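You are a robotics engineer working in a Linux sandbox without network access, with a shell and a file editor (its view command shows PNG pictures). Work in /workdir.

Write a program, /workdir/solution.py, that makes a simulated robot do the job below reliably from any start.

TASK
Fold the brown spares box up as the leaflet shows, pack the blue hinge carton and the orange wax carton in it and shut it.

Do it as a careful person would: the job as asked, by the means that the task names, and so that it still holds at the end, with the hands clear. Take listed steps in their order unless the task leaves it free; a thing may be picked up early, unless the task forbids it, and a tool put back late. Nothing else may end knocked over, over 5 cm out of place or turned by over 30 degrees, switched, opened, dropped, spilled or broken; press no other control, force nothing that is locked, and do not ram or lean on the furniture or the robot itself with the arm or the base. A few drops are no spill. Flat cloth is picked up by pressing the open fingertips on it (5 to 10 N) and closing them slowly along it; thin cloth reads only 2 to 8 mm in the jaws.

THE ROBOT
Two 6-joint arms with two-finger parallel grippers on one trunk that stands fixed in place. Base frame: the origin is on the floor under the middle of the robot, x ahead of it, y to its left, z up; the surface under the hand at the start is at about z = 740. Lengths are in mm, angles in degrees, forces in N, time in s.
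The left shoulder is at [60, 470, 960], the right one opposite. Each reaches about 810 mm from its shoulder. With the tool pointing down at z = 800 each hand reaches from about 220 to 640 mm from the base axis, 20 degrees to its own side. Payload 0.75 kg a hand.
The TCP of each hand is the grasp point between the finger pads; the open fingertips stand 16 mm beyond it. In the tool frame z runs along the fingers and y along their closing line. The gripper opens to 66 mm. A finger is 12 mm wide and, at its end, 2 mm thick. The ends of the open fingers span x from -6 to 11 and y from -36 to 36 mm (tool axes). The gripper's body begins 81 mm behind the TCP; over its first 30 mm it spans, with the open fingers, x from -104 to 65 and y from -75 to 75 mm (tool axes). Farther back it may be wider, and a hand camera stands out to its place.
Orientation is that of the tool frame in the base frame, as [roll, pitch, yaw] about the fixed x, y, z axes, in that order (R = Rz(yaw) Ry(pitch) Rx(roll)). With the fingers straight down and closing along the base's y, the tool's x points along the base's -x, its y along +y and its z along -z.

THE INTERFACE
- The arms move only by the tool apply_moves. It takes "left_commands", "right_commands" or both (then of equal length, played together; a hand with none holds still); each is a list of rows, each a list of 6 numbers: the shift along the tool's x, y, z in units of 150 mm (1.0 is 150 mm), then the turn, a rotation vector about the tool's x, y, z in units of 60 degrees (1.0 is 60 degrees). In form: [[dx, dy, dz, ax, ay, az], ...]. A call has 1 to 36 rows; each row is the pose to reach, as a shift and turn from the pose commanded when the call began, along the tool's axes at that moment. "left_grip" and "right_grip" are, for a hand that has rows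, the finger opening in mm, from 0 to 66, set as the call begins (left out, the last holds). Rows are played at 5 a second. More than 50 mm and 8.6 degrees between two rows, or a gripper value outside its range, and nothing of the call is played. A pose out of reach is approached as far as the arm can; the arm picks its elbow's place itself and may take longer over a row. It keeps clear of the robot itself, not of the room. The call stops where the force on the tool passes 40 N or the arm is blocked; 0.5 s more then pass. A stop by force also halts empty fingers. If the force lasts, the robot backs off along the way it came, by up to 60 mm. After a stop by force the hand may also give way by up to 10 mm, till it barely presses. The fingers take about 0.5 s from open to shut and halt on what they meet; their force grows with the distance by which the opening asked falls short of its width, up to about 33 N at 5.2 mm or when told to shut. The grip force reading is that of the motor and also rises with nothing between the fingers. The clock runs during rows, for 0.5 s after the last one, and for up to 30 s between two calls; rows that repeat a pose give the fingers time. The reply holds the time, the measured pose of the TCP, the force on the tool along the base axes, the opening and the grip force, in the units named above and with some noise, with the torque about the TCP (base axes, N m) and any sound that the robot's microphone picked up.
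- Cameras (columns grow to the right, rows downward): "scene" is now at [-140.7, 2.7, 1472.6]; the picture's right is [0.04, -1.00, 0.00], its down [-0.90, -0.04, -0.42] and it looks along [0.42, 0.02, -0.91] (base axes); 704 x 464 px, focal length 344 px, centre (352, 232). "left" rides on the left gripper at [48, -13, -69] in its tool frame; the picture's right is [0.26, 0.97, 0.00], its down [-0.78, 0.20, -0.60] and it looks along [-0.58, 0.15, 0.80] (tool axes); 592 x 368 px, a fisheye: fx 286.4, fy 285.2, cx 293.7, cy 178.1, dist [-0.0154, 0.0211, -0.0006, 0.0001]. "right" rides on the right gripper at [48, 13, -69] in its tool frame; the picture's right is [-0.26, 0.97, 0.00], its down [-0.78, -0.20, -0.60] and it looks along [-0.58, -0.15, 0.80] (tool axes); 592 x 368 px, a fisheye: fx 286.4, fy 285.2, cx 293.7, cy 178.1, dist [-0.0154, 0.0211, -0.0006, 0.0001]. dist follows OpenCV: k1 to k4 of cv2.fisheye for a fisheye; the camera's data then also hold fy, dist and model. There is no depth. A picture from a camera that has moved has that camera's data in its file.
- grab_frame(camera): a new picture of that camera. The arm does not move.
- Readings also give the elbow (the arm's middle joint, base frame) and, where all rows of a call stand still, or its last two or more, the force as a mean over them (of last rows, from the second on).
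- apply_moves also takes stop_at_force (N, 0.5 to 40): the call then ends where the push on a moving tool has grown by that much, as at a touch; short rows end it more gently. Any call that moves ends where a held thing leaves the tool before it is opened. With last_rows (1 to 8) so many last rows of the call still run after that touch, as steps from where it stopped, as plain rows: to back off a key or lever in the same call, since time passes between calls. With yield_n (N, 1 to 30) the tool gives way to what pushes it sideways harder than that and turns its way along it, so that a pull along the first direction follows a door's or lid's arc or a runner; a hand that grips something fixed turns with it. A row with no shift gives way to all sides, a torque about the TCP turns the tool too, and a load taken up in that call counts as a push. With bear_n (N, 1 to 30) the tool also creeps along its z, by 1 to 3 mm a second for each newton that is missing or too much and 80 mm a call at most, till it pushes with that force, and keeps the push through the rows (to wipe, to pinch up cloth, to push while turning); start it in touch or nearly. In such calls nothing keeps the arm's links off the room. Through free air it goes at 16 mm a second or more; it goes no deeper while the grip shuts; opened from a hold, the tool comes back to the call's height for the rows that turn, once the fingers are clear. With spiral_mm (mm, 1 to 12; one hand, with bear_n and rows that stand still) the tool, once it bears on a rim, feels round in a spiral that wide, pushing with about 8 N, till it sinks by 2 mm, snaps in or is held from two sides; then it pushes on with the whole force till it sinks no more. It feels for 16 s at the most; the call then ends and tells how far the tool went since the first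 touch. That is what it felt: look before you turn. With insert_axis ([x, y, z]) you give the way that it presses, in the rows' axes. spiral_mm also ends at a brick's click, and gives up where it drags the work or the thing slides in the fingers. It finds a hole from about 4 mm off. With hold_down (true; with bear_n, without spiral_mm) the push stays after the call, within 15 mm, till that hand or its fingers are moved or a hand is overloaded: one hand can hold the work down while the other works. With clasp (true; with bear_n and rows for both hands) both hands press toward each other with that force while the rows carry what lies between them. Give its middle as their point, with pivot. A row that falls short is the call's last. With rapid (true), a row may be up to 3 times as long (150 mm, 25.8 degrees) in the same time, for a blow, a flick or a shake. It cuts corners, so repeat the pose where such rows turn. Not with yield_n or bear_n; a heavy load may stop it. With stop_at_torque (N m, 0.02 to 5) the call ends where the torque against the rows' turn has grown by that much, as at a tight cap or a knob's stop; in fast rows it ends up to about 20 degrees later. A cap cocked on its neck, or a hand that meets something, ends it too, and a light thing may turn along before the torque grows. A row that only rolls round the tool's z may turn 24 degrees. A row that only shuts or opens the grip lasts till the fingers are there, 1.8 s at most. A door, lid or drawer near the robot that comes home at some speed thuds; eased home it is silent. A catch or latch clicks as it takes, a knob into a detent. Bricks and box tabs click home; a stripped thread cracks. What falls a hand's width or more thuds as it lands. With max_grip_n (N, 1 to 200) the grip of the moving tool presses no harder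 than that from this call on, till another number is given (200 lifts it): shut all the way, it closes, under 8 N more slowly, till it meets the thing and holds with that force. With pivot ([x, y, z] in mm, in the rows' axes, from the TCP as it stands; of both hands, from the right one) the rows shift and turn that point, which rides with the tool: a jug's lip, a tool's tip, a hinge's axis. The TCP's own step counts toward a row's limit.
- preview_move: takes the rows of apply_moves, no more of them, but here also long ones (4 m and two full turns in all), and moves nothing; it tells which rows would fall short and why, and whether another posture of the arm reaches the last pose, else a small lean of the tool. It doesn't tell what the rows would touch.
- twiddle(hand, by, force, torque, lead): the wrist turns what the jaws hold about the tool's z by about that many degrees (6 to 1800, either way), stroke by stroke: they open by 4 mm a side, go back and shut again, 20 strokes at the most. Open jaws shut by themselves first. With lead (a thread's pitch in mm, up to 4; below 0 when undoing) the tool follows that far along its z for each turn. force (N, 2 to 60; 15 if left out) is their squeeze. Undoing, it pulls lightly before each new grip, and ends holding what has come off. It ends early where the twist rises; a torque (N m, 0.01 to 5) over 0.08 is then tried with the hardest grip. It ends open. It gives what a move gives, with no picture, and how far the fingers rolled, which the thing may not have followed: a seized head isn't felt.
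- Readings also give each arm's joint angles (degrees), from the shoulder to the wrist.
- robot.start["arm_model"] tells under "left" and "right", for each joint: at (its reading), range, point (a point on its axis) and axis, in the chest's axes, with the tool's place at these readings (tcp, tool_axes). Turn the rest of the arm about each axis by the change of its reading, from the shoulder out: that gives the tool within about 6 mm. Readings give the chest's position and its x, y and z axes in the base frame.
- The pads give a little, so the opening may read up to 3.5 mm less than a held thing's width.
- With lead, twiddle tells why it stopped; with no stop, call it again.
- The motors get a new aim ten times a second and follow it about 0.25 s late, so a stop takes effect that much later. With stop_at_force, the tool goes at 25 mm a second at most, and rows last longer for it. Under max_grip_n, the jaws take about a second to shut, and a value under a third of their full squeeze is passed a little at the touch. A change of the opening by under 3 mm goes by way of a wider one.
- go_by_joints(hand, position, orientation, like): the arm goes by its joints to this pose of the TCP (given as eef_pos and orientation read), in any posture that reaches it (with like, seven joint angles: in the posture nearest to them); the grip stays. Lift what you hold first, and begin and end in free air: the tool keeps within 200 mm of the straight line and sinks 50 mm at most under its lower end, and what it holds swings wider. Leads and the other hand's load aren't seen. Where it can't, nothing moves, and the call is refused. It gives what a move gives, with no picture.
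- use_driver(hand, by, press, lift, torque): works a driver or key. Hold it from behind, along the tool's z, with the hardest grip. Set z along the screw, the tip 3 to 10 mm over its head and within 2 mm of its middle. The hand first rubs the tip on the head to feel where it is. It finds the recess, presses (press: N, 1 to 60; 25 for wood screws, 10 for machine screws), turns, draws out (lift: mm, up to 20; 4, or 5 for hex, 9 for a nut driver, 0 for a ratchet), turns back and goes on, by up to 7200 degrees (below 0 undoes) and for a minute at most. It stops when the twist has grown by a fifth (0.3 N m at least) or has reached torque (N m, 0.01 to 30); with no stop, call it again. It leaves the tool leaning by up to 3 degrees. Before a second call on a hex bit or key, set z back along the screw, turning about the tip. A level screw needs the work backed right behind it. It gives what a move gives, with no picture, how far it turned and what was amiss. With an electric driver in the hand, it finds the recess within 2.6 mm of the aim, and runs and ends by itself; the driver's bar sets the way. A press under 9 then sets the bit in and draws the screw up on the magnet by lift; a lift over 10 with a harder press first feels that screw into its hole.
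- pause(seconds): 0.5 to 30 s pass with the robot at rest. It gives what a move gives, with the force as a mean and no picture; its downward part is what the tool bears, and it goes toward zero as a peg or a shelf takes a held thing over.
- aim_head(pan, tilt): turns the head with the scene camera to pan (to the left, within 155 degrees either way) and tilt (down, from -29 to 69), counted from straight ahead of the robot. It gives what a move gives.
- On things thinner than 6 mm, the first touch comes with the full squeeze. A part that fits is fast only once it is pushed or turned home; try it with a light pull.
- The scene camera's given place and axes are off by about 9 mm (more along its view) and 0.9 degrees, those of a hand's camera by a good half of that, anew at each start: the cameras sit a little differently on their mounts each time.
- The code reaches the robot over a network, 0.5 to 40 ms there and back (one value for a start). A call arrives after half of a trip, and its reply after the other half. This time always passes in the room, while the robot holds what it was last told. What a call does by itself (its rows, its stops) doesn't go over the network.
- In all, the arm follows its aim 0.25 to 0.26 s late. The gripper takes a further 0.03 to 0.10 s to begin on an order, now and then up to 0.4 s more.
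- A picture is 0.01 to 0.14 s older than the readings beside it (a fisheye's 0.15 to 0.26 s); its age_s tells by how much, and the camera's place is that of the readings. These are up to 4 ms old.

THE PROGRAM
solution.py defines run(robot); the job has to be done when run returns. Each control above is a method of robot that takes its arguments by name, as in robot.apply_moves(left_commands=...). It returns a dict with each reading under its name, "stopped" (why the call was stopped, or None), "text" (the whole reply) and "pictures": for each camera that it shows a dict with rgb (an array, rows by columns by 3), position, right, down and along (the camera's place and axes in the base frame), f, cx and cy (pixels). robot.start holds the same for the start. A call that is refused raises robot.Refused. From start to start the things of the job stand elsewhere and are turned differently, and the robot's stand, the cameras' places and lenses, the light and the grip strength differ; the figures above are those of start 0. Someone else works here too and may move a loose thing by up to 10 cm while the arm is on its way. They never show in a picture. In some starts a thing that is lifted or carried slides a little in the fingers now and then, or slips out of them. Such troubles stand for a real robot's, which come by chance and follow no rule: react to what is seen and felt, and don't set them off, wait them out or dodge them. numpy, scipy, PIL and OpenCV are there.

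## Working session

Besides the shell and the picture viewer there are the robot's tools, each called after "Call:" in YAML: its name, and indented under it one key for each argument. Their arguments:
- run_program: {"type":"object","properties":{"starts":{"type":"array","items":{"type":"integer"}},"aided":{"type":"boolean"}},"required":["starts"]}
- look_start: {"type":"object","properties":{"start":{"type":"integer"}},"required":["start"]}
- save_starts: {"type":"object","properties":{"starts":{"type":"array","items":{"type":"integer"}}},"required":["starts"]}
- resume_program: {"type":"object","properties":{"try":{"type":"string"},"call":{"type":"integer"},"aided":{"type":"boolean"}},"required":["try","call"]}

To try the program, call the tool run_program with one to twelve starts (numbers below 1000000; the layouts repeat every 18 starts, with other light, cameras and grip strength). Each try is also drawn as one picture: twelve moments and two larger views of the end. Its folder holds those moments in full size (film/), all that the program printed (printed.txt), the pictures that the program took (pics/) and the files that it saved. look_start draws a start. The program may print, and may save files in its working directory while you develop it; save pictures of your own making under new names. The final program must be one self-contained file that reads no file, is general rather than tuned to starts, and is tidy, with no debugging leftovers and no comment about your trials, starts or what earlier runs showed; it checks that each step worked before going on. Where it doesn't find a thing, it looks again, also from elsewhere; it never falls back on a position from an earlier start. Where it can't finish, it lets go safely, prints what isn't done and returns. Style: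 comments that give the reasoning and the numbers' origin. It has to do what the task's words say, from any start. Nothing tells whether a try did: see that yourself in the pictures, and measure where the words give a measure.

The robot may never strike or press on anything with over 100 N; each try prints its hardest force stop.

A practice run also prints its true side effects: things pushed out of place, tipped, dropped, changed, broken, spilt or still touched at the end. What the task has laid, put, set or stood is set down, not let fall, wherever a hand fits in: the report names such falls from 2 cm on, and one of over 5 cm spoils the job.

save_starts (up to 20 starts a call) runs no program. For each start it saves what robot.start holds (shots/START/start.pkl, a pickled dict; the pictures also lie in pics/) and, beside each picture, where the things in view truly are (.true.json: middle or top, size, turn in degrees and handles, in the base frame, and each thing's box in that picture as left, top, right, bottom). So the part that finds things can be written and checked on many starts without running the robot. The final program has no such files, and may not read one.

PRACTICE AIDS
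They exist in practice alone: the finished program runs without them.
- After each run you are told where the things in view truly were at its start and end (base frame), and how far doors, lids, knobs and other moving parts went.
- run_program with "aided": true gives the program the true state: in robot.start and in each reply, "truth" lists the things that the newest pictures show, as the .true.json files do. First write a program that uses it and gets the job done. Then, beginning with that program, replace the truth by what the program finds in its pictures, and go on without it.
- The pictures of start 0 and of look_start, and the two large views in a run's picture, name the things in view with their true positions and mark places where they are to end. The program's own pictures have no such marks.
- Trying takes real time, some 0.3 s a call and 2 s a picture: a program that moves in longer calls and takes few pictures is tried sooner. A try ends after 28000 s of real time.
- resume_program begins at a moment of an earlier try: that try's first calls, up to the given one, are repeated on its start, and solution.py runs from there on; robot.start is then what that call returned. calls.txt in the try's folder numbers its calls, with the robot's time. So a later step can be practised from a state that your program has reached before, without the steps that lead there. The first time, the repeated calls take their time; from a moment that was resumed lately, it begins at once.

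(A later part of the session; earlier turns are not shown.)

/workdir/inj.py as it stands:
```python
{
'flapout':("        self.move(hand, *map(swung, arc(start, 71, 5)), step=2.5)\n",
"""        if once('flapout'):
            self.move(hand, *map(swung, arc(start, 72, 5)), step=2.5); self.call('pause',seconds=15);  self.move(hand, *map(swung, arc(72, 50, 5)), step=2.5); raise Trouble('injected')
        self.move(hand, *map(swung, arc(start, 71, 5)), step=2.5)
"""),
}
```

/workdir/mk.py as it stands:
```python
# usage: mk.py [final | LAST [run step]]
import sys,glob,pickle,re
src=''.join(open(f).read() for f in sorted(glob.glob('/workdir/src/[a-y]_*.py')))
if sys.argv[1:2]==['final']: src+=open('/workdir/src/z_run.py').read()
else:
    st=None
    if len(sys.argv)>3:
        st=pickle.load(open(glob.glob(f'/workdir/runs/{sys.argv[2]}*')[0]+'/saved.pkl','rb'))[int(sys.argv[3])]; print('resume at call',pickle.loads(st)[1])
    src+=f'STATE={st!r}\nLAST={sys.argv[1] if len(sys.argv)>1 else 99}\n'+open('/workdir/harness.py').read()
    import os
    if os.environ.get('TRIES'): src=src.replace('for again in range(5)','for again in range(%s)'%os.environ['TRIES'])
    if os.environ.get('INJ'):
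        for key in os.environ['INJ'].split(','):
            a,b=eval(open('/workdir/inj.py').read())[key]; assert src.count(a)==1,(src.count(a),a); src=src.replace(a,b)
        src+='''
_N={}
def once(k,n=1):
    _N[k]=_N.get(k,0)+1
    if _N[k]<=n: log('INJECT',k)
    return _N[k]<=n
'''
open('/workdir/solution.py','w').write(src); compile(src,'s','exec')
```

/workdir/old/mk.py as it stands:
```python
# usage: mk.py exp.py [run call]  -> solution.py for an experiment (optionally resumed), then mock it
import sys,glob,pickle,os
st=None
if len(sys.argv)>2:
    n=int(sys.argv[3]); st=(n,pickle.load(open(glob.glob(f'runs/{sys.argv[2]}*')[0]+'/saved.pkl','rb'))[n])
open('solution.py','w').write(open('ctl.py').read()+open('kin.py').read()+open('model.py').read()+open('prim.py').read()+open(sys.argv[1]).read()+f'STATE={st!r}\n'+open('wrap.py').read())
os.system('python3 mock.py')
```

```bash
cd /workdir && sed -n 1,430p src/e_job.py | cat -n
```

```text
     1	# ----------------------------------------------------------------------------- the job
     2	
     3	# Where the box is put for each stage (x, y, yaw). Each place lets both hands reach their work,
     4	# keeps them off the chest plate and keeps the lid short of the leaflet that stands behind it.
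     5	PLACE_FOR_BACK, PLACE_FOR_FRONT = vec(315, 25, 20), vec(348, 20, 14)
     6	PLACE_FOR_SIDES, PLACE_FOR_LID = vec(425, 0, 0), vec(380, 0, 0)
     7	# Where each hand's carton waits: just outside the 250 mm circle that the blank's sides sweep.
     8	PARKING = {'left': {'x': 325, 'y': 440, 'yaw': 90}, 'right': {'x': 290, 'y': -290, 'yaw': 90}}
     9	LOW = 14                            # height at which cartons are carried over the table
    10	WALL = {'front': -1, 'back': 1}
    11	# Calibration views, for the right hand: aim point (u, v) on the blank, distance of the fingertips,
    12	# azimuth off the line from the shoulder, dip and roll. They vary every joint as the work does.
    13	CALIBRATION_VIEWS = [(40, -70, 200, 0, 80, 0), (0, -130, 110, 0, 88, 120), (80, -20, 170, 50, 50, 150),
    14	                     (120, -40, 190, 50, 38, 10), (60, 30, 130, 20, 62, -40), (130, -110, 130, 0, 88, -130),
    15	                     (110, -80, 170, -50, 55, -60), (20, -150, 120, -20, 80, 30)]
    16	
    17	
    18	def place_of(thing):
    19	    return vec(thing['x'], thing['y'], thing['yaw'])
    20	
    21	
    22	def distance(place, other):
    23	    """How far apart two places of the box are; a degree moves its edges by about 3 mm."""
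    24	    return np.abs((place - other) * (1, 1, 3)).max()
    25	
    26	
    27	def placed(box, place):
    28	    return {**box, 'x': place[0], 'y': place[1], 'yaw': place[2]}
    29	
    30	
    31	class Job(Rig):
    32	
    33	    def __init__(self, robot):
    34	        super().__init__(robot)
    35	        self.parked = set()
    36	
    37	    # ------------------------------------------------------------------------- looking
    38	
    39	    def look(self, *hands, unsure=None, closely=False):
    40	        """Fit the box to new pictures; unsure gives the folds that have changed, with their likely angles.
    41	
    42	        Returns how far the box lies from where it was thought to be."""
    43	        unsure = unsure or {}
    44	        expected = self.box = {**self.box, **unsure}
    45	        for close, cameras in ((self.close_views(*hands) if closely else [], hands), ([], SIDE)):
    46	            box, share = follow(close + self.views('scene', *cameras), expected, list(unsure))
    47	            if share > 0.35:
    48	                self.box = box
    49	                return distance(place_of(box), place_of(expected))
    50	        raise Trouble('the box is not to be seen')
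    51	
    52	    def close_views(self, hand):
    53	        """Two views of the hand's side of the box; from afar an ear hardly stands out against the board."""
    54	        s, views = SIDE[hand], []
    55	        for place, azimuth in ((vec(-90, 165 * s, 105), -55), (vec(-15, 160 * s, 115), -90)):
    56	            self.travel(hand, place, pointing(azimuth * s, 73), OPEN)
    57	            views += self.views(hand)
    58	        self.stand_by(hand)
    59	        return views
    60	
    61	    def hover(self, hand, place, axes, grip, unsure=None):
    62	        """Stop short of the work and look from there, until the box is where the hand was aimed."""
    63	        for _ in range(4):
    64	            self.travel(hand, place, axes, grip)
    65	            if self.look(hand, unsure=unsure) < 15:
    66	                return
    67	        raise Trouble('the box keeps moving')
    68	
    69	    def require(self, name, angle):
    70	        if self.box[name] < angle:
    71	            raise Trouble(f'the {name} fold stands at only {self.box[name]:.0f} degrees')
    72	
    73	    def stand_by(self, hand):
    74	        """Beside the box, out of the scene camera's view of it, with the hand's camera on it."""
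    75	        s = SIDE[hand]
    76	        self.let_go(hand)
    77	        self.arms[hand].tip = TIP
    78	        middle = Shape(self.box).points(slice(None), MARK_PLACE).mean(0)
    79	        axes = pointing(-s * np.interp(middle[0], [350, 450], [92, 75]), 62)
    80	        self.travel(hand, *relative(box_frame(self.box), (vec(350, 290 * s, TABLE + 190), axes)), OPEN)
    81	
    82	    def find_blank(self):
    83	        """Find the flat blank with the scene camera, turning the head if need be."""
    84	        for pan in (0, 25, -25):
    85	            self.call('aim_head', pan=pan, tilt=55)
    86	            view, = self.views('scene')
    87	            box = search_place([view], {'x': 350, 'y': 0, 'yaw': 0}, 240, 60)
    88	            agreeing, showing = view.agreement(box, camera_on_box(view, box, view.pose))
    89	            if agreeing > max(0.5 * showing, 60):
    90	                self.box = box
    91	                return view
    92	        raise Trouble('the flat blank is not to be seen')
    93	
    94	    def calibration_views(self, hand):
    95	        s, views = SIDE[hand], []
    96	        origin = relative(box_frame(self.box), (shoulder(hand), np.eye(3)))[0]
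    97	        for u, v, gap, azimuth, dip, roll in CALIBRATION_VIEWS:
    98	            target = vec(u, -s * v, 0)
    99	            outward = unit((target - origin) * (1, 1, 0))
   100	            axes = pointing(np.degrees(np.arctan2(outward[1], outward[0])) - s * azimuth, dip, -s * roll)
   101	            for inward in (0, 30, -30, 60, -60, 90, 120, 160):
   102	                place = target - gap * axes[:, 2] - inward * outward
   103	                if self.can_reach(hand, place, axes):
   104	                    self.travel(hand, place, axes)
   105	                    views.append((hand, *self.views(hand), self.arms[hand].q))
   106	                    break
   107	        self.stand_by(hand)
   108	        return views
   109	
   110	    def survey(self):
   111	        """Find the blank, and use it as a target to calibrate both arms and all three cameras."""
   112	        for hand in SIDE:
   113	            self.stand_by(hand)
   114	        self.find_blank()
   115	        before = place_of(self.box)
   116	        shots = self.calibration_views('left') + self.calibration_views('right')
   117	        scene = self.find_blank()
   118	        if np.abs(place_of(self.box) - before).max() > 5:
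   119	            raise Trouble('the blank was moved during calibration')
   120	        self.calibrate(shots, scene)
   121	
   122	    def calibrate(self, shots, scene):
   123	        rough, views = self.box, [view for _, view, _ in shots]
   124	        spread = np.r_[20, 20, 2, ERROR_SPREAD, ERROR_SPREAD]
   125	
   126	        def errors(x):
   127	            return {'left': x[3:18], 'right': x[18:]}
   128	
   129	        def build(x):
   130	            return (placed(rough, place_of(rough) + x[:3]),
   131	                    [self.arms[hand].camera_pose(q, errors(x)[hand]) for hand, _, q in shots])
   132	
   133	        def pose_misfit(x, found):
   134	            box, poses = build(x)
   135	            gaps = [relative(relative(box_frame(box), poses[i]), pose) for i, pose in found.items()]
   136	            return np.concatenate([np.r_[p / 3, turn_vector(R)] for p, R in gaps] + [x / spread])
   137	
   138	        # At first the stated camera poses are too far off to match lines by. So each picture is
   139	        # searched on its own, and the arms are fitted to the poses of those that fit well.
   140	        x = np.zeros(len(spread))
   141	        for reach, swing in ((64, 8), (24, 4)):
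   142	            box, poses = build(x)
   143	            found = {}
   144	            for i, view in enumerate(views):
   145	                view.pose = poses[i]
   146	                seen = search_place([view], box, reach, swing)
   147	                pose = camera_on_box(view, seen, view.pose)
   148	                agreeing, showing = view.agreement(seen, pose)
   149	                if agreeing > max(0.68 * showing, 30):
   150	                    found[i] = relative(box_frame(seen), pose)
   151	            x = least_squares(pose_misfit, x, args=(found,), loss='soft_l1', x_scale=spread, max_nfev=20).x
   152	        x = adjust(views, build, spread, (4, 2.5, 2), x)
   153	        box, poses = build(x)
   154	        shares = [np.divide(*np.add(view.agreement(box, pose), (0, 1))) for view, pose in zip(views, poses)]
   155	        for hand in SIDE:
   156	            if sum(share > 0.6 for share, shot in zip(shares, shots) if shot[0] == hand) < 5:
   157	                raise Trouble(f'the pictures of the {hand} hand do not fit together')
   158	        for hand, arm in self.arms.items():
   159	            arm.errors = errors(x)[hand]
   160	            arm.goal = arm.true_pose(arm.aimed)
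   161	        stated = stated_pose(scene.picture)
   162	        p, R = relative(stated, compose(box_frame(box), relative(box_frame(rough), scene.pose)))
   163	        self.scene_error = adjust([scene], lambda y: (box, [nudged(stated, y)]), vec(9, 9, 14, 1, 1, 1),
   164	                                  (6, 3, 2, 2), np.r_[p, turn_vector(R)])
   165	        self.box = box
   166	
   167	    # ------------------------------------------------------------------------- holding the box
   168	
   169	    def upright(self, hand, place, closing, lean=0):
   170	        """Axes for fingers that point down, leaning away from the shoulder, and close along closing;
   171	        of the two ways round, the one that turns the wrist less."""
   172	        frame = box_frame(self.box)
   173	        azimuth = np.degrees(np.arctan2(closing[0], -closing[1]))
   174	        if pointing(azimuth, 0)[:, 2] @ (place - frame[1].T @ (shoulder(hand) - frame[0])) < 0:
   175	            azimuth += 180
   176	        return pointing(azimuth, 90 - lean)
   177	
   178	    def press(self, hand, u, v, force, height=CARD, dip=51):
   179	        """Pin the blank to the table with shut fingers that slant in from the hand's own side."""
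   180	        arm, place, ways = self.arms[hand], vec(u, v, height), []
   181	        if not arm.holding:
   182	            arm.tip, axes = vec(7.5, 0, 16), pointing(-103 * SIDE[hand], dip)
   183	            self.travel(hand, place + 40 * (UP - axes[:, 2]), axes, 0)
   184	            ways = [to(place + 12 * UP), to(place + 4 * UP), to(place)]
   185	        elif arm.holding != ('press', u, v):
   186	            # With only its front wall up, the blank would tip onto its lid; so the fingers stay low.
   187	            ways = [to(), to(self.where(hand)[0] + 7 * UP), to(place + 7 * UP), to(place)]
   188	        self.move(hand, *ways, to(push=-force * UP))
   189	        arm.holding = 'press', u, v
   190	
   191	    def clamp_front(self, hand, v, destination):
   192	        """Hold the box by its front wall, v mm to the hand's side, after sliding it to a destination."""
   193	        arm, s = self.arms[hand], SIDE[hand]
   194	        if arm.holding == ('clamp', v):
   195	            return
   196	        if not self.arms[OTHER[hand]].pins_blank:
   197	            self.stand_by(OTHER[hand])
   198	        self.let_go(hand)
   199	        # The tips stay 10 mm above the packed cartons, and the hand comes and goes by the front,
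   200	        # since the bent flap overhangs the box.
   201	        arm.tip, place, axes = TIP, vec(-66.5, v * s, 32), pointing(-90 * s, 75, 180)
   202	        self.hover(hand, place + (-35, 30 * s, 67), axes, 44)
   203	        self.move(hand, to(place + 42 * UP, axes), to(place))
   204	        self.move(hand, grip=0)
   205	        if not 0.8 < arm.opening < 6:
   206	            raise Trouble('the front wall is not in the jaws')
   207	        if self.arms[OTHER[hand]].pins_blank:
   208	            self.stand_by(OTHER[hand])
   209	        if distance(place_of(self.box), destination) > 12:
   210	            self.drag(hand, place + UP, axes, destination)
   211	        self.move(hand, to(push=-8 * UP))
   212	        arm.holding = 'clamp', v
   213	
   214	    def drag(self, hand, place, axes, *destinations):
   215	        """Slide the box, held at the given pose, through places on the table."""
   216	        ways, last = [], place_of(self.box)
   217	        for destination in destinations:
   218	            count = int(np.abs((destination - last) * (1, 1, 4)).max() / 18) + 1
   219	            ways += [to(*relative(box_frame(self.box), compose(box_frame(placed({}, stop)), (place, axes))))
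   220	                     for stop in np.linspace(last, destination, count + 1)[1:]]
   221	            last = destination
   222	        self.move(hand, *ways)
   223	        self.box = placed(self.box, last)
   224	
   225	    def let_go(self, hand):
   226	        arm = self.arms[hand]
   227	        if not arm.holding:
   228	            return
   229	        place, axes = self.where(hand)
   230	        if arm.holding[0] == 'clamp':
   231	            self.move(hand)
   232	            self.move(hand, to(), to(), to(), to(place + 42 * UP), to(place + (-35, 30 * SIDE[hand], 67)), grip=30)
   233	        else:
   234	            self.move(hand, to(), to(place + 9 * UP), to(place + 40 * (UP - axes[:, 2])))
   235	        arm.holding = None
   236	
   237	    def way_out(self, hand):
   238	        """Waypoints that take an empty hand clear: over the lid, over the walls or out to its side."""
   239	        place, axes = self.where(hand)
   240	        if 'flap' in self.box and abs(place[1]) < 45 and place[2] > 55:
   241	            return to(place - 50 * axes[:, 2]), to(vec(place[0] - 20, 50 * SIDE[hand], 235)), to(vec(0, 160 * SIDE[hand], 235))
   242	        if axes[2, 2] < -sin(35):
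   243	            return [to(place + max(110 - place[2], 0) * UP)]
   244	        return [to(place + max(190 - abs(place[1]), 0) * SIDE[hand] * Y)]
   245	
   246	    def back_off(self):
   247	        """After trouble: stop pushing, put down what is held and draw the hands out the way they came in."""
   248	        self.call('pause', seconds=0.5)
   249	        for hand, arm in sorted(self.arms.items(), key=lambda item: bool(item[1].holding)):
   250	            if not arm.pins_blank:
   251	                arm.tip = TIP
   252	                arm.settle()
   253	            self.by_joints(hand, arm.aim(arm.goal, arm.push), arm.q)
   254	            if arm.load and arm.opening > 38:
   255	                place = self.where(hand)[0]
   256	                self.lift(hand, max(100 - place[2], 0) * (abs(place[1]) < 170))
   257	                self.put_aside(hand)
   258	            elif not arm.holding:
   259	                arm.load = None
   260	                self.move(hand, grip=min(OPEN, arm.opening + 16))
   261	                self.move(hand, *self.way_out(hand))
   262	            if not arm.pins_blank:
   263	                self.stand_by(hand)
   264	
   265	    # ------------------------------------------------------------------------- front and back wall
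   266	
   267	    def crank(self, hand, name, u, crease, length, axes):
   268	        """Give a flat end panel a first bend, so that a finger can get at it.
   269	
   270	        Nothing gets under board that lies on the table. So the jaws span the panel: one tip pins
   271	        its crease, the other presses on its cut edge, and the hand rocks 30 degrees about the
   272	        first. The edge comes up by friction, and the panel keeps about a third of that angle."""
   273	        arm, s = self.arms[hand], SIDE[hand]
   274	        place, down = vec(u, s * (crease + length + 4 - 66.3), CARD), -14 * UP
   275	        inner, low_edge = -np.sign(s * axes[1, 1]), 7.5 if axes[2, 0] < 0 else -3.3
   276	        # Rocked 2.6 degrees outward, the outer tip stands on the table as the inner one meets the board.
   277	        arm.tip, landing = vec(low_edge, 33.3 * inner, 16), rot(X, -2.6 * s) @ axes
   278	        self.hover(hand, place + 70 * UP, landing, OPEN)
   279	        self.move(hand, to(place + 12 * UP, landing), to(place + 4 * UP), to(place), to(push=down))
   280	        arm.tip = vec(low_edge, 31 * inner, 16)
   281	        self.move(hand, *[to(place, push=down)] * 4, grip=52, squeeze=12)
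   282	        self.move(hand, to(place, rot(X, 30 * s) @ axes, down))
   283	        held = arm.opening > 56.5                   # a tip that slips off the edge closes to about 54
   284	        arm.tip = vec(low_edge, 33.3 * inner, 16)
   285	        self.move(hand, *[to(place, push=-4 * UP)] * 2, to(place + 4 * UP, rot(X, 15 * s) @ axes),
   286	                  to(place + 50 * UP, axes), grip=OPEN)
   287	        self.box[name] = 10 if held else 0
   288	        if not held:
   289	            raise Trouble(f'the finger slipped off the {name} panel')
   290	
   291	    def ear_axes(self, hand, wall):
   292	        return self.upright(hand, vec(90 * WALL[wall], 105 * SIDE[hand], 0), Y, 15 if wall == 'back' else -8)
   293	
   294	    def take_ear(self, hand, wall, *destinations):
   295	        """Crank an ear up, grip it from edge to edge (56 mm) and slide the blank by it."""
   296	        arm, s, k, ear = self.arms[hand], SIDE[hand], WALL[wall], f'{hand} {wall} ear'
   297	        if self.box.get(ear, 0) < 7:
   298	            self.crank(hand, ear, 88 * k, 105, 63, self.ear_axes(hand, wall))
   299	        # The tips stay just above the neighbouring flat panel, and the raised ear is between them.
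   300	        arm.tip, place = TIP, vec(96.7 * k, 136 * s, 5.3)
   301	        axes = self.upright(hand, place, X)
   302	        self.hover(hand, place + 70 * UP, axes, OPEN, {ear: self.box[ear]})
   303	        self.require(ear, 4)
   304	        self.move(hand, to(place + 10 * UP, axes), to(place))
   305	        self.move(hand, grip=44)
   306	        if not 51 < arm.opening < 60:
   307	            raise Trouble(f'the {ear} is not in the jaws')
   308	        self.drag(hand, place + 2 * UP, axes, *destinations)
   309	        return place, axes
   310	
   311	    def fetch_blank(self):
   312	        """Where the right hand cannot reach its back ear, the left hand first brings the blank over."""
   313	        self.arms['right'].tip = TIP
   314	        if not self.can_reach('right', vec(97, -120, 5), pointing(0, 90)):
   315	            self.take_ear('left', 'back', vec(*PLACE_FOR_BACK[:2], self.box['yaw']), PLACE_FOR_BACK - (0, 0, 8))
   316	            self.move('left', grip=OPEN)
   317	            self.lift('left', 60)
   318	            self.stand_by('left')
   319	            self.look()
   320	
   321	    def start_wall(self, wall):
   322	        """Bend a long wall by its ear, as far as the hand can tilt; it then stands off the table at about 20 degrees."""
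   323	        hand, k = 'right', WALL[wall]
   324	        if self.box.get(wall, 0) > 13:
   325	            return
   326	        self.let_go('left')
   327	        # The blank is drawn in before it is turned, so that its lid does not sweep far back.
   328	        route = [vec(*PLACE_FOR_BACK[:2], self.box['yaw']), PLACE_FOR_BACK] if wall == 'back' else [PLACE_FOR_FRONT]
   329	        place, axes = self.take_ear(hand, wall, *route)
   330	        crease, peak = vec(66.5 * k, place[1], CARD / 2), 56 if wall == 'back' else 50
   331	
   332	        def at(angle):
   333	            # The ear is held a little raised, so that the inner tip clears the side wall beside it.
   334	            R = rot(Y, -k * angle)
   335	            return to(crease + R @ (place - crease + (0, 2, 7)), R @ rot(X, -6) @ axes)
   336	
   337	        self.press('left', 12, 65, 16)
   338	        self.move(hand, at(0), *map(at, arc(0, peak)), *[at(peak)] * 8, *map(at, arc(peak, 22)))
   339	        self.move(hand, grip=OPEN)
   340	        place, axes = self.where(hand)
   341	        self.move(hand, to(place - 10 * axes[:, 2]), to(place - 80 * axes[:, 2]))
   342	        self.look(hand, unsure={wall: 21, f'{hand} {wall} ear': 12})
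   343	        self.require(wall, 13)
   344	
   345	    def fold_front(self):
   346	        """Hook a finger under the front wall and push it over. A crease keeps only about 60 % of
   347	        the angle at which it is held for some seconds, so an upright wall takes 155 degrees."""
   348	        hand, arm, v = 'right', self.arms['right'], -42
   349	
   350	        def at(angle, force=1):
   351	            if angle <= 90:             # the wall's edge slides up the slanted finger
   352	                height = np.interp(angle, [22, 55, 90], [6, 38, 49])
   353	                return to(vec(-68 - 62.5 * cos(angle), v, height), push=vec(4, 0, 2 * cos(angle)) * force)
   354	            radius = np.interp(angle, [90, 130], [48, 55])
   355	            return to(on_panel({'front': angle}, 'front', -66.5 - radius, v, -CARD / 2),
   356	                      push=vec(sin(angle), 0, cos(angle)) * 5 * force)
   357	
   358	        self.press('left', 12, 65, 14)
   359	        start = self.box['front']
   360	        if start < 35:
   361	            # Left bent, the cranked ear would prop the wall on the side panel past 90 degrees.
   362	            # Pressing it flat takes the wall down with it, which springs back to 10 degrees.
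   363	            arm.tip, place, start = TIP, vec(-92, -150, CARD), 10
   364	            self.travel(hand, place + 60 * UP, pointing(90, 75), 0)
   365	            self.move(hand, to(place + 10 * UP), *[to(place, push=-7 * UP)] * 9)
   366	            self.lift(hand, 60)
   367	        arm.tip, place = vec(2, 33.3, 16), at(start)[0] - X * np.interp(start, [22, 60], [2, 15])
   368	        self.travel(hand, place + 64 * UP, pointing(90, 58), OPEN)
   369	        self.move(hand, to(place))
   370	        self.move(hand, *map(at, arc(start, 90, 10)))
   371	        self.look(hand, unsure={'front': 80})       # the sliding edge drags the blank along by some 15 mm
   372	        for begin, end, step in ((80, 135, 10), (135, 155, 2)):
   373	            self.move(hand, *map(at, arc(begin, end, step)))
   374	        self.call('pause', seconds=15)
   375	        self.move(hand, *[at(angle, 0) for angle in arc(155, 90, 20)], to(vec(-100, v, 40)), to(vec(-100, v - 30, 90)))
   376	        self.move(hand, to(vec(60, -250, 130)))
   377	        self.look(hand, unsure={'front': 90, 'left front ear': -33, 'right front ear': -33})
   378	        self.require('front', 75)
   379	
   380	    def fold_back(self):
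   381	        """Clamp the lid's right wing and swing back wall and lid over, past the front wall."""
   382	        hand, arm, helper = 'right', self.arms['right'], self.arms['left']
   383	
   384	        def at(angle, v=120, force=0):
   385	            # The wing's own fold and a slant of the hand keep the gripper's body off the table.
   386	            wing, slant = np.interp(angle, [22, 150], [20, -16]), np.interp(angle, [22, 90, 150], [22, -10, -20])
   387	            return to(on_panel({'back': angle, 'right wing': wing}, 'right wing', 208, -v),
   388	                      rot(Y, 90 - angle) @ rot(UP, -wing) @ rot(X, slant) @ pointing(90, 0, 180),
   389	                      force * vec(-2 * sin(angle), 0, -np.interp(angle, [22, 90], [0, 3])))
   390	
   391	        def on_wall(angle):
   392	            return on_panel({'back': angle}, 'back', 131, 50, -CARD / 2)
   393	
   394	        if distance(place_of(self.box), PLACE_FOR_FRONT) > 15:      # the wing would be out of reach
   395	            self.clamp_front(hand, 62, PLACE_FOR_FRONT)
   396	        self.press('left', 15, 200, 16)
   397	        self.let_go(hand)
   398	        arm.tip, start = TIP, max(self.box['back'], 32)
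   399	        if start < 45:
   400	            axes = rot(Y, 85) @ rot(UP, -24) @ rot(X, 22) @ pointing(90, 0, 180)
   401	            self.travel(hand, vec(185, -200, 90), axes, OPEN)
   402	            self.move(hand, to(vec(185, -185, 56)), to(vec(196, -120, 56)))
   403	        else:
   404	            self.travel(hand, *at(start, 200)[:2], OPEN)
   405	        self.move(hand, at(start))
   406	        self.move(hand, grip=0, squeeze=15)
   407	        if arm.opening < 0.8:
   408	            raise Trouble('the wing is not in the jaws')
   409	        for begin, end in ((start, 90), (90, 130), (130, 149)):
   410	            self.move(hand, *[at(angle, force=1) for angle in arc(begin, end, 10)])
   411	        self.move(hand, to(push=(1, 0, -5)))
   412	        # From here on the lid's crease would give instead, so the left hand presses the wall itself.
   413	        self.let_go('left')
   414	        helper.tip = TIP
   415	        self.travel('left', on_wall(141) + 45 * UP, pointing(-90, 58))
   416	        self.move('left', to(on_wall(141)))
   417	        self.play({'left': self.path('left', [to(on_wall(146), push=-12 * UP), to(on_wall(160), push=-18 * UP)], 1.2),
   418	                   hand: self.path(hand, [to(*at(152)[:2], -3 * UP)], 1)})
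   419	        self.call('pause', seconds=15)
   420	        self.move('left', to(on_wall(146)), to(on_wall(138)), to(on_wall(141) + 60 * UP))
   421	        self.press('left', 15, 200, 12)
   422	        self.move(hand, *[at(angle, force=(angle - 94) / 65) for angle in arc(152, 94)])
   423	        self.move(hand, to(), to(), to(), at(94, 200), grip=OPEN)
   424	        self.let_go('left')
   425	        self.stand_by(hand)
   426	        self.look(hand, unsure={'back': 87, 'lid': 0, 'right wing': 0, 'left back ear': -33, 'right back ear': -33})
   427	        self.require('back', 80)
   428	
   429	    # ------------------------------------------------------------------------- ears and side walls
   430	
```

```bash
cd /workdir && cat -n src/e_job.py | sed -n 431,860p
```

```text
   431	    def fold_ears(self, hand):
   432	        """Sweep both ears of one side round their upright creases with shut fingers."""
   433	        arm, s = self.arms[hand], SIDE[hand]
   434	        ears = {wall: f'{hand} {wall} ear' for wall in ('back', 'front')}
   435	        # Azimuth, dip and roll at the start and the end of the sweep; they keep the hand clear of
   436	        # the lid, of the table and of the other hand.
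   437	        postures = {'back': vec((105, 40, 30), (62, 40, 90)), 'front': vec((70, 68, 10), (95, 38, 25))}
   438	
   439	        def at(wall, angle, gap=3, force=0):
   440	            folds, (first, last) = {wall: 91, ears[wall]: angle}, postures[wall] * (-s, 1, -s)
   441	            u = WALL[wall] * (66.5 + np.interp(angle, [-10, 60], [19, 28]))
   442	            return to(on_panel(folds, ears[wall], u, 153 * s, -CARD / 2 - gap),
   443	                      pointing(*first + (last - first) * max(angle, 0) / 146),
   444	                      panel_poses(folds)[ears[wall]][1][:, 2] * force)
   445	
   446	        self.clamp_front(OTHER[hand], 62, PLACE_FOR_SIDES)
   447	        self.look(hand, unsure={ear: self.box.get(ear, 0) for ear in ears.values()}, closely=True)
   448	        for wall, ear in ears.items():
   449	            # Folding a wall over bends its ears outward, by up to 45 degrees.
   450	            arm.tip, start = TIP, min(self.box[ear], -42)
   451	            place, axes, _ = at(wall, start, 20)
   452	            self.travel(hand, place + (0, 25 * s * (wall == 'back'), 55), axes, 0)
   453	            self.move(hand, to(place))
   454	            for begin, end in ((start, 80), (80, 146)):
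   455	                self.move(hand, *[at(wall, angle, force=1.3) for angle in arc(begin, end, 10)])
   456	            self.call('pause', seconds=2)
   457	            self.move(hand, *[at(wall, angle) for angle in arc(146, 65, 25)], to(at(wall, 65)[0] + (0, 20 * s, 50)))
   458	        self.look(hand, unsure=dict.fromkeys(ears.values(), 80), closely=True)
   459	        for ear in ears.values():
   460	            self.require(ear, 62)
   461	
   462	    def side_posture(self, hand, dip):
   463	        """Axes for the side walls: the jaws close across the wall, tilted out by 90 - dip."""
   464	        return rot(X, SIDE[hand] * (dip - 90)) @ pointing(0, 83, 180)
   465	
   466	    def on_side(self, hand, outer, rolled, force, radius, gap=2):
   467	        """Waypoint behind the inner wall, radius mm from its crease, with the outer wall at one angle and
   468	        the double crease above it rolled by another; the lower crease of the two takes most of that."""
   469	        top, name = np.interp(rolled, [10, 20, 45, 115], [0, 4, 22, 90]), f'{hand} inner'
   470	        folds = {f'{hand} outer': outer, f'{hand} top': top, name: rolled - top}
   471	        return to(on_panel(folds, name, -6, SIDE[hand] * (178.1 + radius), -gap), self.side_posture(hand, 76),
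   472	                  panel_poses(folds)[name][1][:, 2] * force)
   473	
   474	    def raise_side(self, hand):
   475	        """Hook the outer finger under a side wall, stand it up and break the lower of its two top creases."""
   476	        arm, s = self.arms[hand], SIDE[hand]
   477	        outer, top, inner = (f'{hand} {part}' for part in ('outer', 'top', 'inner'))
   478	        at, axes, inward = partial(self.on_side, hand), self.side_posture(hand, 76), -s * Y
   479	        self.clamp_front(OTHER[hand], 62, PLACE_FOR_SIDES)
   480	        if sum(self.box.get(name, 0) for name in (outer, top, inner)) < 7:
   481	            self.crank(hand, inner, -8, 178.1, 61.6, pointing(0, 82, 180))
   482	        arm.tip = vec(2, -33 * s, 16)
   483	        self.travel(hand, vec(-6, 254 * s, 40), axes, OPEN)
   484	        self.move(hand, to(vec(-6, 250 * s, 15)), to(vec(-6, 247 * s, 2.5)), to(vec(-6, 233 * s, 2.5), push=inward))
   485	        # The edge rides 10 mm up the finger at first; then the tip works its way down the wall's back.
   486	        self.move(hand, *[to(at(angle, 19, 0, 61.6)[0] + 10 * axes[:, 2], push=3 * inward + 1.5 * UP)
   487	                          for angle in arc(0, 24)], step=12)
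   488	        self.move(hand, *[at(angle, 20, 1.5, np.interp(angle, [24, 45, 70], [52, 46, 40])) for angle in arc(24, 70)],
   489	                  at(75, 18, 1, 14), at(89, 22, 2, 14))
   490	        # Pushed close to the double crease, its lower half gives first, which the tabs need to reach their slots.
   491	        self.move(hand, *[to(at(90, angle, 0, 13 + angle / 22)[0], push=3.5 * inward - 2 * sin(angle) * UP)
   492	                          for angle in arc(22, 110)])
   493	        self.move(hand, at(90, 70, 0, 18), at(70, 60, 0, 18), at(48, 55, 0, 20, 6), to(vec(-6, 160 * s, 115)))
   494	        self.box[top], self.clicks = 35, 0
   495	        self.look(hand, unsure={outer: 48, inner: 14})
   496	        self.require(outer, 35)
   497	
   498	    def lock_side(self, hand):
   499	        """Roll the inner wall over the ears, squeeze the double wall and slide down it till the tabs click."""
   500	        arm, s, opening = self.arms[hand], SIDE[hand], 28
   501	        outer, top, inner = (f'{hand} {part}' for part in ('outer', 'top', 'inner'))
   502	        at = partial(self.on_side, hand)
   503	        self.clamp_front(OTHER[hand], 62, PLACE_FOR_SIDES)
   504	        # The back of the inner finger brings the wall up again and then wipes the inner wall down.
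   505	        arm.tip = vec(2, s * (opening / 2 + 1), 16)
   506	        self.travel(hand, vec(-6, 160 * s, 115), self.side_posture(hand, 76), opening)
   507	        self.move(hand, at(48, 55, 0, 18, 6))
   508	        self.move(hand, *[at(angle, rolled, angle / 30, 17) for angle, rolled in ((65, 70), (80, 85), (90, 105))], step=10)
   509	        arm.tip = vec(2, -s * opening / 2, 16)
   510	        self.move(hand, *[to(vec(-6, 109.5 * s, height), self.side_posture(hand, dip), (0, -3 * s, -3))
   511	                          for height, dip in ((46, 78), (37, 86), (30, 90), (14, 90))], step=6)
   512	        arm.tip = TIP
   513	        for _ in range(4):
   514	            # Rising while the jaws shut eases the tabs over the floor. At half the full squeeze the
   515	            # outer finger can then slip, so that the inner one takes the tabs down into their slots.
   516	            self.move(hand, to(vec(-6, 105 * s, 25)), grip=0, squeeze=15, step=1.5)
   517	            self.move(hand, *[to(vec(-6, 105.5 * s, 10), push=-7 * UP)] * 8, step=3)
   518	            if self.clicks >= 2:
   519	                break
   520	        self.move(hand, to(vec(-6, 105 * s, 20)), grip=30)
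   521	        self.lift(hand, 70)
   522	        self.box.update(dict.fromkeys((outer, top, inner, f'{hand} front ear', f'{hand} back ear'), 90))
   523	        self.stand_by(hand)
   524	        self.look(hand, unsure={outer: 90})
   525	        self.require(outer, 78)
   526	        # The tabs click a millimetre before they are right down. Fingers laid across the rim level it.
   527	        self.box[outer] = 90
   528	        self.press(hand, -6, 98 * s, 9, height=66, dip=20)
   529	        self.call('pause', seconds=3)
   530	        self.stand_by(hand)
   531	        if not self.clicks:
   532	            raise Trouble('the tabs have not clicked home')
   533	
   534	    # ------------------------------------------------------------------------- the cartons
   535	
   536	    def locate(self, name, views, base=TABLE):
   537	        """The carton's place from the first of these views in which its outline fits, or None."""
   538	        fits = [find_carton(view, name, self.box, base) for view in views]
   539	        return next((place for good in (0.88, 0.75) for place, fit in fits if fit > good), None)
   540	
   541	    def find(self, name):
   542	        """Look for a carton with the scene camera, then with its hand's camera from several places."""
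   543	        hand = CARTONS[name][0]
   544	        place = self.locate(name, self.views('scene'))
   545	        for x, y in ((330, 330), (480, 380), (350, 150)):
   546	            if place:
   547	                break
   548	            self.arms[hand].tip = TIP
   549	            pose = vec(x, y * SIDE[hand], TABLE + 250), pointing(0, 85)
   550	            self.travel(hand, *relative(box_frame(self.box), pose), OPEN)
   551	            place = self.locate(name, self.views(hand, 'scene'))
   552	        if not place:
   553	            raise Trouble(f'the {name} is not to be seen')
   554	        return place
   555	
   556	    def carton_grasp(self, hand, carton, lean, roll):
   557	        """A pose that grips a carton across its width: at its middle, or as near to that as can be reached."""
   558	        middle, R = self.carton_pose(carton)
   559	        choices = product((0, 12, -12, 24, -24), (0, 14, -14, 28, -28))
   560	        for tilt, along in sorted(choices, key=lambda choice: np.hypot(*choice)):
   561	            place = middle + along * R[:, 0] + 5 * UP
   562	            axes = self.upright(hand, place, R[:, 1], lean + tilt) @ rot(UP, roll)
   563	            if self.can_reach(hand, place, axes):
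   564	                return place, axes
   565	        raise Trouble('the carton cannot be reached')
   566	
   567	    def carton_pose(self, carton, height=0):
   568	        """A carton's frame, at the middle of its underside, in the box frame."""
   569	        middle, R = relative(box_frame(self.box), box_frame(carton))
   570	        return middle + height * UP, R
   571	
   572	    def pick(self, name, carton, lean=0, roll=0):
   573	        """Grip a carton and raise it just off its ground; tells how it then sits in the jaws."""
   574	        hand = CARTONS[name][0]
   575	        arm = self.arms[hand]
   576	        arm.tip = TIP
   577	        for _ in range(4):
   578	            place, axes = self.carton_grasp(hand, carton, lean, roll)
   579	            self.travel(hand, place + 90 * UP, axes, OPEN)
   580	            aimed_at, carton = carton, self.locate(name, self.views(hand)) or self.find(name)
   581	            if np.linalg.norm(place_of(carton)[:2] - place_of(aimed_at)[:2]) < 20:
   582	                break
   583	        place, axes = self.carton_grasp(hand, carton, lean, roll)
   584	        self.travel(hand, place + 70 * UP, axes)
   585	        self.move(hand, to(place))
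   586	        self.move(hand, to(), to(), grip=30, squeeze=20)
   587	        arm.load = name, relative(self.carton_pose(carton), self.where(hand, measured=True))
   588	        seat = self.seat(hand, 0)
   589	        self.lift(hand, LOW)
   590	        self.check_load(hand)
   591	        return seat
   592	
   593	    def check_load(self, hand):
   594	        arm = self.arms[hand]
   595	        name = arm.load[0]
   596	        if abs(arm.opening - CARTONS[name][1][1]) > 5:
   597	            arm.load = None
   598	            raise Trouble(f'the {name} is not in the jaws')
   599	
   600	    def seat(self, hand, height):
   601	        """Where the hand's camera sees the held carton, in the tool's axes; height is that of its underside."""
   602	        name = self.arms[hand].load[0]
   603	        carton = self.locate(name, self.views(hand), TABLE + height)
   604	        return relative(self.where(hand, measured=True), self.carton_pose(carton, height))[0] if carton else np.zeros(3)
   605	
   606	    def carry(self, hand, place, axes):
   607	        """Take a held carton to a pose along a straight line, with the wrist turning the way it can."""
   608	        arm, start = self.arms[hand], self.where(hand)[0]
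   609	        middle = arm.true_pose((arm.aimed + arm.readings_for(self.in_base(hand, place, axes))) / 2)
   610	        self.move(hand, to((start + place) / 2, relative(box_frame(self.box), middle)[1]), to(place, axes))
   611	        self.check_load(hand)
   612	
   613	    def set_down(self, hand, place):
   614	        """Lower a held carton, and open the jaws only if it has got down."""
   615	        arm = self.arms[hand]
   616	        self.move(hand, to(place + 8 * UP), to(place))
   617	        if self.where(hand, measured=True)[0][2] > place[2] + 15:
   618	            raise Trouble(f'something is in the way of the {arm.load[0]}')
   619	        arm.load = None
   620	        self.move(hand, grip=min(OPEN, arm.opening + 8))
   621	        self.move(hand, to(place + 30 * UP), to(place + (-25, 0, 100)))
   622	
   623	    def put_aside(self, hand):
   624	        """Take the held carton to its parking place, at its present height."""
   625	        arm = self.arms[hand]
   626	        poses = [compose(self.carton_pose({**PARKING[hand], 'yaw': yaw}), arm.load[1]) for yaw in (90, -90)]
   627	        place, axes = min(poses, key=lambda pose: abs(arm.readings_for(self.in_base(hand, *pose))[5]))
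   628	        self.carry(hand, vec(*place[:2], self.where(hand)[0][2]), axes)
   629	        self.set_down(hand, place)
   630	
   631	    def park(self, name, carton):
   632	        """Move a carton to where it is out of the blank's way and lies right for packing."""
   633	        hand = CARTONS[name][0]
   634	        offset = place_of(carton) - place_of(PARKING[hand])
   635	        if np.linalg.norm(offset[:2]) < 20 and abs(sin(offset[2])) < sin(20):
   636	            return carton
   637	        self.pick(name, carton)
   638	        self.put_aside(hand)
   639	        return PARKING[hand]
   640	
   641	    def park_cartons(self):
   642	        """Park each carton as soon as the blank has left its place free."""
   643	        for name, (hand, *_) in CARTONS.items():
   644	            middle, R = self.carton_pose(PARKING[hand])
   645	            ends = middle + np.outer((-30, 0, 30), R[:, 0])
   646	            if name not in self.parked and max(depth_in(panel, ends).max() for panel in NAMES) < -35:
   647	                self.stand_by(hand)
   648	                self.park(name, self.find(name))
   649	                self.stand_by(hand)
   650	                self.parked.add(name)
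   651	
   652	    def packed(self, name):
   653	        """Whether the carton lies flat on the box's floor, for only then do two cameras agree on its
   654	        place, and leaves room for flap and wings and for the fingers that bring the other carton."""
   655	        hand, size = CARTONS[name][:2]
   656	        s = SIDE[hand]
   657	        self.travel(hand, vec(-45, 150 * s, 190), pointing(-60 * s, 70, 90 * s), OPEN)
   658	        places = [self.locate(name, [view], TABLE + CARD) for view in self.views(hand, 'scene')]
   659	        self.stand_by(hand)
   660	        if not all(places):
   661	            return False
   662	        (middle, R), (other_middle, _) = map(self.carton_pose, places)
   663	        reach = np.abs(R) @ size / 2
   664	        return (np.linalg.norm(middle - other_middle) < 12 and -57 < middle[0] - reach[0] < 30
   665	                and abs(middle[1]) + reach[1] < 90 and (hand == 'right' or middle[1] - reach[1] > -2))
   666	
   667	    def pack(self, name):
   668	        """Lay a carton lengthwise from front to back in its hand's half of the box."""
   669	        hand = CARTONS[name][0]
   670	        arm, s = self.arms[hand], SIDE[hand]
   671	
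   672	        def target():
   673	            poses = [compose((vec(2, 34 * s, CARD), rot(UP, yaw)), arm.load[1]) for yaw in (0, 180)]
   674	            return max(poses, key=lambda pose: pose[1][0, 0])
   675	
   676	        if self.arms[OTHER[hand]].holding:
   677	            self.stand_by(OTHER[hand])
   678	        carton = self.find(name)
   679	        inside = depth_in('floor', self.carton_pose(carton)[0]) > 0
   680	        # The hand leans toward the robot with its bracket on that side, to stay clear of the open lid.
   681	        seat = self.pick(name, carton if inside else self.park(name, carton), 15, 180)
   682	        ways = []
   683	        if not inside:
   684	            self.look()
   685	            self.carry(hand, vec(-30, 185 * s, self.where(hand)[0][2]), target()[1])
   686	            self.look()
   687	            if np.linalg.norm(self.seat(hand, LOW) - seat) > 6:     # it may hang by the fingertips alone
   688	                raise Trouble(f'the {name} has slid in the jaws')
   689	            ways = [to(self.where(hand)[0] + 75 * UP), to(vec(-20, 34 * s, 94), target()[1]), to(target()[0] + 70 * UP)]
   690	        place, axes = target()
   691	        self.move(hand, *ways, to(place + LOW * UP, axes))
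   692	        self.check_load(hand)
   693	        self.set_down(hand, place)
   694	        if not self.packed(name):
   695	            raise Trouble(f'the {name} does not lie well in the box')
   696	
   697	    # ------------------------------------------------------------------------- the lid
   698	
   699	    def fold_flap(self):
   700	        """Clamp the tuck flap from the side and roll it forward; of 115 degrees about half stay."""
   701	        hand, arm = 'right', self.arms['right']
   702	        self.clamp_front('left', 30, PLACE_FOR_LID)
   703	        self.look(hand, unsure={name: self.box.get(name, 0) for name in ('lid', 'flap')})
   704	        start = self.box['flap']
   705	
   706	        def at(angle, v=80):
   707	            return to(on_panel({**self.box, 'flap': angle}, 'flap', 286, -v),
   708	                      rot(Y, 90 - self.box['back'] - self.box['lid'] - angle) @ pointing(90, 0, 180))
   709	
   710	        arm.tip = TIP
   711	        self.travel(hand, *at(start, 170)[:2], 50)
   712	        self.move(hand, at(start))
   713	        self.move(hand, grip=0, squeeze=15)
   714	        self.move(hand, *map(at, arc(start, 115)))
   715	        self.move(hand, *map(at, arc(115, 62)))
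   716	        self.move(hand, to(), to(), to(), at(62, 170), grip=30)
   717	        self.stand_by(hand)
   718	        self.look(hand, unsure={'lid': self.box['lid'], 'flap': 58, 'right wing': self.box['right wing']})
   719	        self.require('flap', 40)
   720	
   721	    def fold_wing(self, hand):
   722	        """Push a wing round with the back of a finger, then pinch it nearly flat against the lid,
   723	        so that it stays at about 87 degrees and goes in by itself."""
   724	        arm, s, name, opening = self.arms[hand], SIDE[hand], f'{hand} wing', 56
   725	        if not self.arms[OTHER[hand]].holding:
   726	            self.clamp_front(OTHER[hand], 30, PLACE_FOR_LID)
   727	            self.look(hand, unsure={'lid': self.box['lid'], name: self.box.get(name, 0)})
   728	
   729	        def at(angle, gap=2, radius=42):
   730	            # The push also tips back wall and lid forward, until it points along their creases.
   731	            folds = {'back': np.interp(angle, [0, 15, 40, 90], [self.box['back'], 93, 93, 89]), name: angle,
   732	                     'lid': np.interp(angle, [0, 15, 40, 90], [0, 8, 8, 0]) + self.box['lid']}
   733	            return to(on_panel(folds, name, 182, s * (97.6 + radius), -gap),
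   734	                      pointing(-s * np.interp(angle, [0, 90], [100, 90]), 20),
   735	                      panel_poses(folds)[name][1][:, 2] * np.interp(angle, [0, 15, 40, 90], [0, 5, 5, 3.5]))
   736	
   737	        arm.tip = vec(2, -s * (opening / 2 + 1), 16)
   738	        self.travel(hand, *at(0, 25, 90)[:2], opening)
   739	        self.move(hand, at(0, 15))
   740	        for begin in (0, 45, 90):
   741	            self.move(hand, *map(at, arc(begin, begin + 45, 5)))
   742	        arm.tip, place = TIP, on_panel({**self.box, 'back': 89}, 'lid', 190, 67 * s, 5)
   743	        self.move(hand, *[to(place)] * 5, grip=12)
   744	        self.move(hand, to(place), to(place - 15 * X), grip=OPEN)
   745	        self.move(hand, to(place + (-15, 120 * s, 25)))
   746	        self.stand_by(hand)
   747	        self.look(hand, unsure={'back': 89, 'lid': self.box['lid'], name: 87})
   748	        self.require(name, 80)
   749	
   750	    def tuck_flap(self):
   751	        """Straddle lid and flap, which bends the flap under, and swing both down till it is behind the front wall.
   752	
   753	        To pass that wall the flap needs 103 degrees. It gets about 120 and no more, since its
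   754	        spring against the wall is what keeps the lid shut."""
   755	        hand, arm, lid, flap = 'right', self.arms['right'], self.box['lid'], self.box['flap']
   756	
   757	        def push(angle, along):
   758	            return rot(Y, -angle) @ vec(np.interp(angle - lid, [0, 13], [1, -2]), 0, -along)
   759	
   760	        def on_flap(angle, bend, along, gap=0):
   761	            return to(on_panel({**self.box, 'lid': angle, 'flap': bend}, 'flap', 294, -15, -CARD / 2 - gap),
   762	                      rot(Y, min(33 - angle, 5)) @ pointing(90, np.interp(angle, [0, 28], [62, 78])),
   763	                      push(angle, along) * (gap == 0))
   764	
   765	        # The creases take more force than the light box needs to slide, so it is pinned by its left wall.
   766	        self.press('left', -35, 106, 12, height=66, dip=25)
   767	        arm.tip, (place, axes, _) = vec(4, 22, 16), on_flap(lid, flap, 0, 11)
   768	        self.travel(hand, place + (0, -90, 30), axes, 44)
   769	        self.move(hand, to(place))
   770	        self.box['back'] = 91                       # pulled forward, it rests on its ears
   771	        self.move(hand, on_flap(max(lid, 14), flap + 8, 2), on_flap(max(lid, 22), max(flap + 16, 90), 4),
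   772	                  on_flap(max(lid, 28), 117, 5), step=4)
   773	        # The board sticks to the fingertips, so the swing starts from where the one on the lid really is.
   774	        arm.tip = vec(4, -22, 16)
   775	        place, axes = self.where(hand, measured=True)
   776	        hinge = on_panel({'back': 91}, 'lid', 129.4, place[1], -CARD / 2)
   777	        start = np.degrees(np.arctan2(hinge[0] - place[0], place[2] - hinge[2]))
   778	
   779	        def swung(angle):
   780	            R = rot(Y, start - angle)
   781	            return to(hinge + R @ (place - hinge), R @ axes, push(angle, 5 * cos(angle)))
   782	
   783	        self.move(hand, *map(swung, arc(start, 71, 5)), step=2.5)
   784	        # The hand rights itself on the lid and so lets the flap spring against the wall. The jaws
   785	        # open only once the front finger is above that wall.
   786	        self.move(hand, to(swung(76)[0], rot(Y, -22) @ pointing(90, 78), -2 * UP), step=3)
   787	        for tilt, opening in ((11, 50), (0, 58)):
   788	            arm.tip = vec(4, -opening / 2, 16)
   789	            self.move(hand, to(swung(76)[0], rot(Y, -tilt) @ pointing(90, 78), -2 * UP), grip=opening, step=3)
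   790	        self.stand_by('left')
   791	        self.look('left', unsure={'lid': 76, 'flap': 100})
   792	        self.require('lid', 62)
   793	        self.require('flap', 85)
   794	
   795	    def shut_lid(self):
   796	        """Tuck the flap in and press the lid shut with one finger."""
   797	        hand, arm = 'right', self.arms['right']
   798	
   799	        def on_lid(angle):
   800	            return on_panel({'back': 90, 'lid': angle}, 'lid', 220, -15, -CARD / 2)
   801	
   802	        if self.box['lid'] < 15 and distance(place_of(self.box), PLACE_FOR_LID) > 40:
   803	            self.clamp_front('left', 30, PLACE_FOR_LID)
   804	        for either in SIDE:
   805	            self.stand_by(either)
   806	        self.look(*SIDE, unsure={name: self.box[name] for name in ('lid', 'flap')})
   807	        if self.box['lid'] < 62:
   808	            self.tuck_flap()
   809	        else:
   810	            arm.tip = vec(4, -29, 16)
   811	            self.travel(hand, on_lid(self.box['lid']) + 50 * UP, pointing(90, 78), 58)
   812	        self.move(hand, to(on_lid(91), rot(Y, 8) @ pointing(90, 78), -7 * UP), step=3)
   813	        self.call('pause', seconds=20)              # the lid's crease relaxes meanwhile
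   814	        self.move(hand, to(on_lid(91) + 10 * UP), to(on_lid(91) + 90 * UP))
   815	        self.stand_by(hand)
   816	        self.box['flap'] = 88
   817	        self.look(*SIDE, unsure={'lid': 90, 'left wing': 90, 'right wing': 90})
   818	        for name, angle in (('lid', 85), ('left wing', 45), ('right wing', 45)):
   819	            self.require(name, angle)
   820	
   821	    # ------------------------------------------------------------------------- the whole
   822	
   823	    def steps(self):
   824	        """The leaflet's order. Each step comes with the folds that it may leave at any angle if it fails."""
   825	        steps = [('find the blank', self.survey, []),
   826	                 ('move the cartons aside', self.park_cartons, []),
   827	                 ('bring the blank within reach', self.fetch_blank, ['left back ear']),
   828	                 ('start the back wall', partial(self.start_wall, 'back'), ['back', 'right back ear']),
   829	                 ('move the cartons aside', self.park_cartons, []),
   830	                 ('start the front wall', partial(self.start_wall, 'front'), ['front', 'right front ear']),
   831	                 ('fold up the front wall', self.fold_front, ['front']),
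   832	                 ('fold up the back wall', self.fold_back, ['back'])]
   833	        for hand in ('left', 'right'):
   834	            steps += [(f'fold in the {hand} ears', partial(self.fold_ears, hand), [])]
   835	        for hand in ('right', 'left'):
   836	            folds = [f'{hand} outer', f'{hand} inner']
   837	            steps += [(f'raise the {hand} wall', partial(self.raise_side, hand), folds),
   838	                      (f'lock the {hand} wall', partial(self.lock_side, hand), folds)]
   839	        steps += [(f'pack the {name}', partial(self.pack, name), []) for name in CARTONS]
   840	        steps += [('fold the tuck flap', self.fold_flap, ['flap'])]
   841	        steps += [(f'fold the {hand} wing', partial(self.fold_wing, hand), [f'{hand} wing']) for hand in ('right', 'left')]
   842	        return steps + [('shut the lid', self.shut_lid, ['lid', 'flap'])]
   843	
   844	    def attempt(self, what, step, folds):
   845	        """Do one step. After trouble the hands back off, and the step starts again from what is seen then."""
   846	        for again in range(5):
   847	            try:
   848	                if again:
   849	                    self.back_off()
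   850	                if again and step != self.survey:
   851	                    self.look(*SIDE, unsure={name: self.box.get(name, 0) for name in folds})
   852	                step()
   853	                return True
   854	            except (Trouble, self.robot.Refused) as trouble:
   855	                print(f'Trying to {what}: {trouble}')
   856	        with suppress(Trouble, self.robot.Refused):
   857	            self.back_off()
   858	            self.stand_by('left')
   859	        return False
   860	
```

```bash
cd /workdir && (time python3 mock.py 99 5) 2>&1 | tail -8; python3 mk.py 99; wc -l solution.py
```

```text
  397 r set_down:3 pack:26 f+-floor 8 f--floor 8
  398 r set_down:7 pack:26 f+-oran 3 f+-floor 8 f--floor 8
  410 l clamp_front:12 fold_flap:3 f--blue 15
layout 5 491 calls 119 pics 993 s

real	0m30.801s
user	0m30.151s
sys	0m0.113s
1767 solution.py
```

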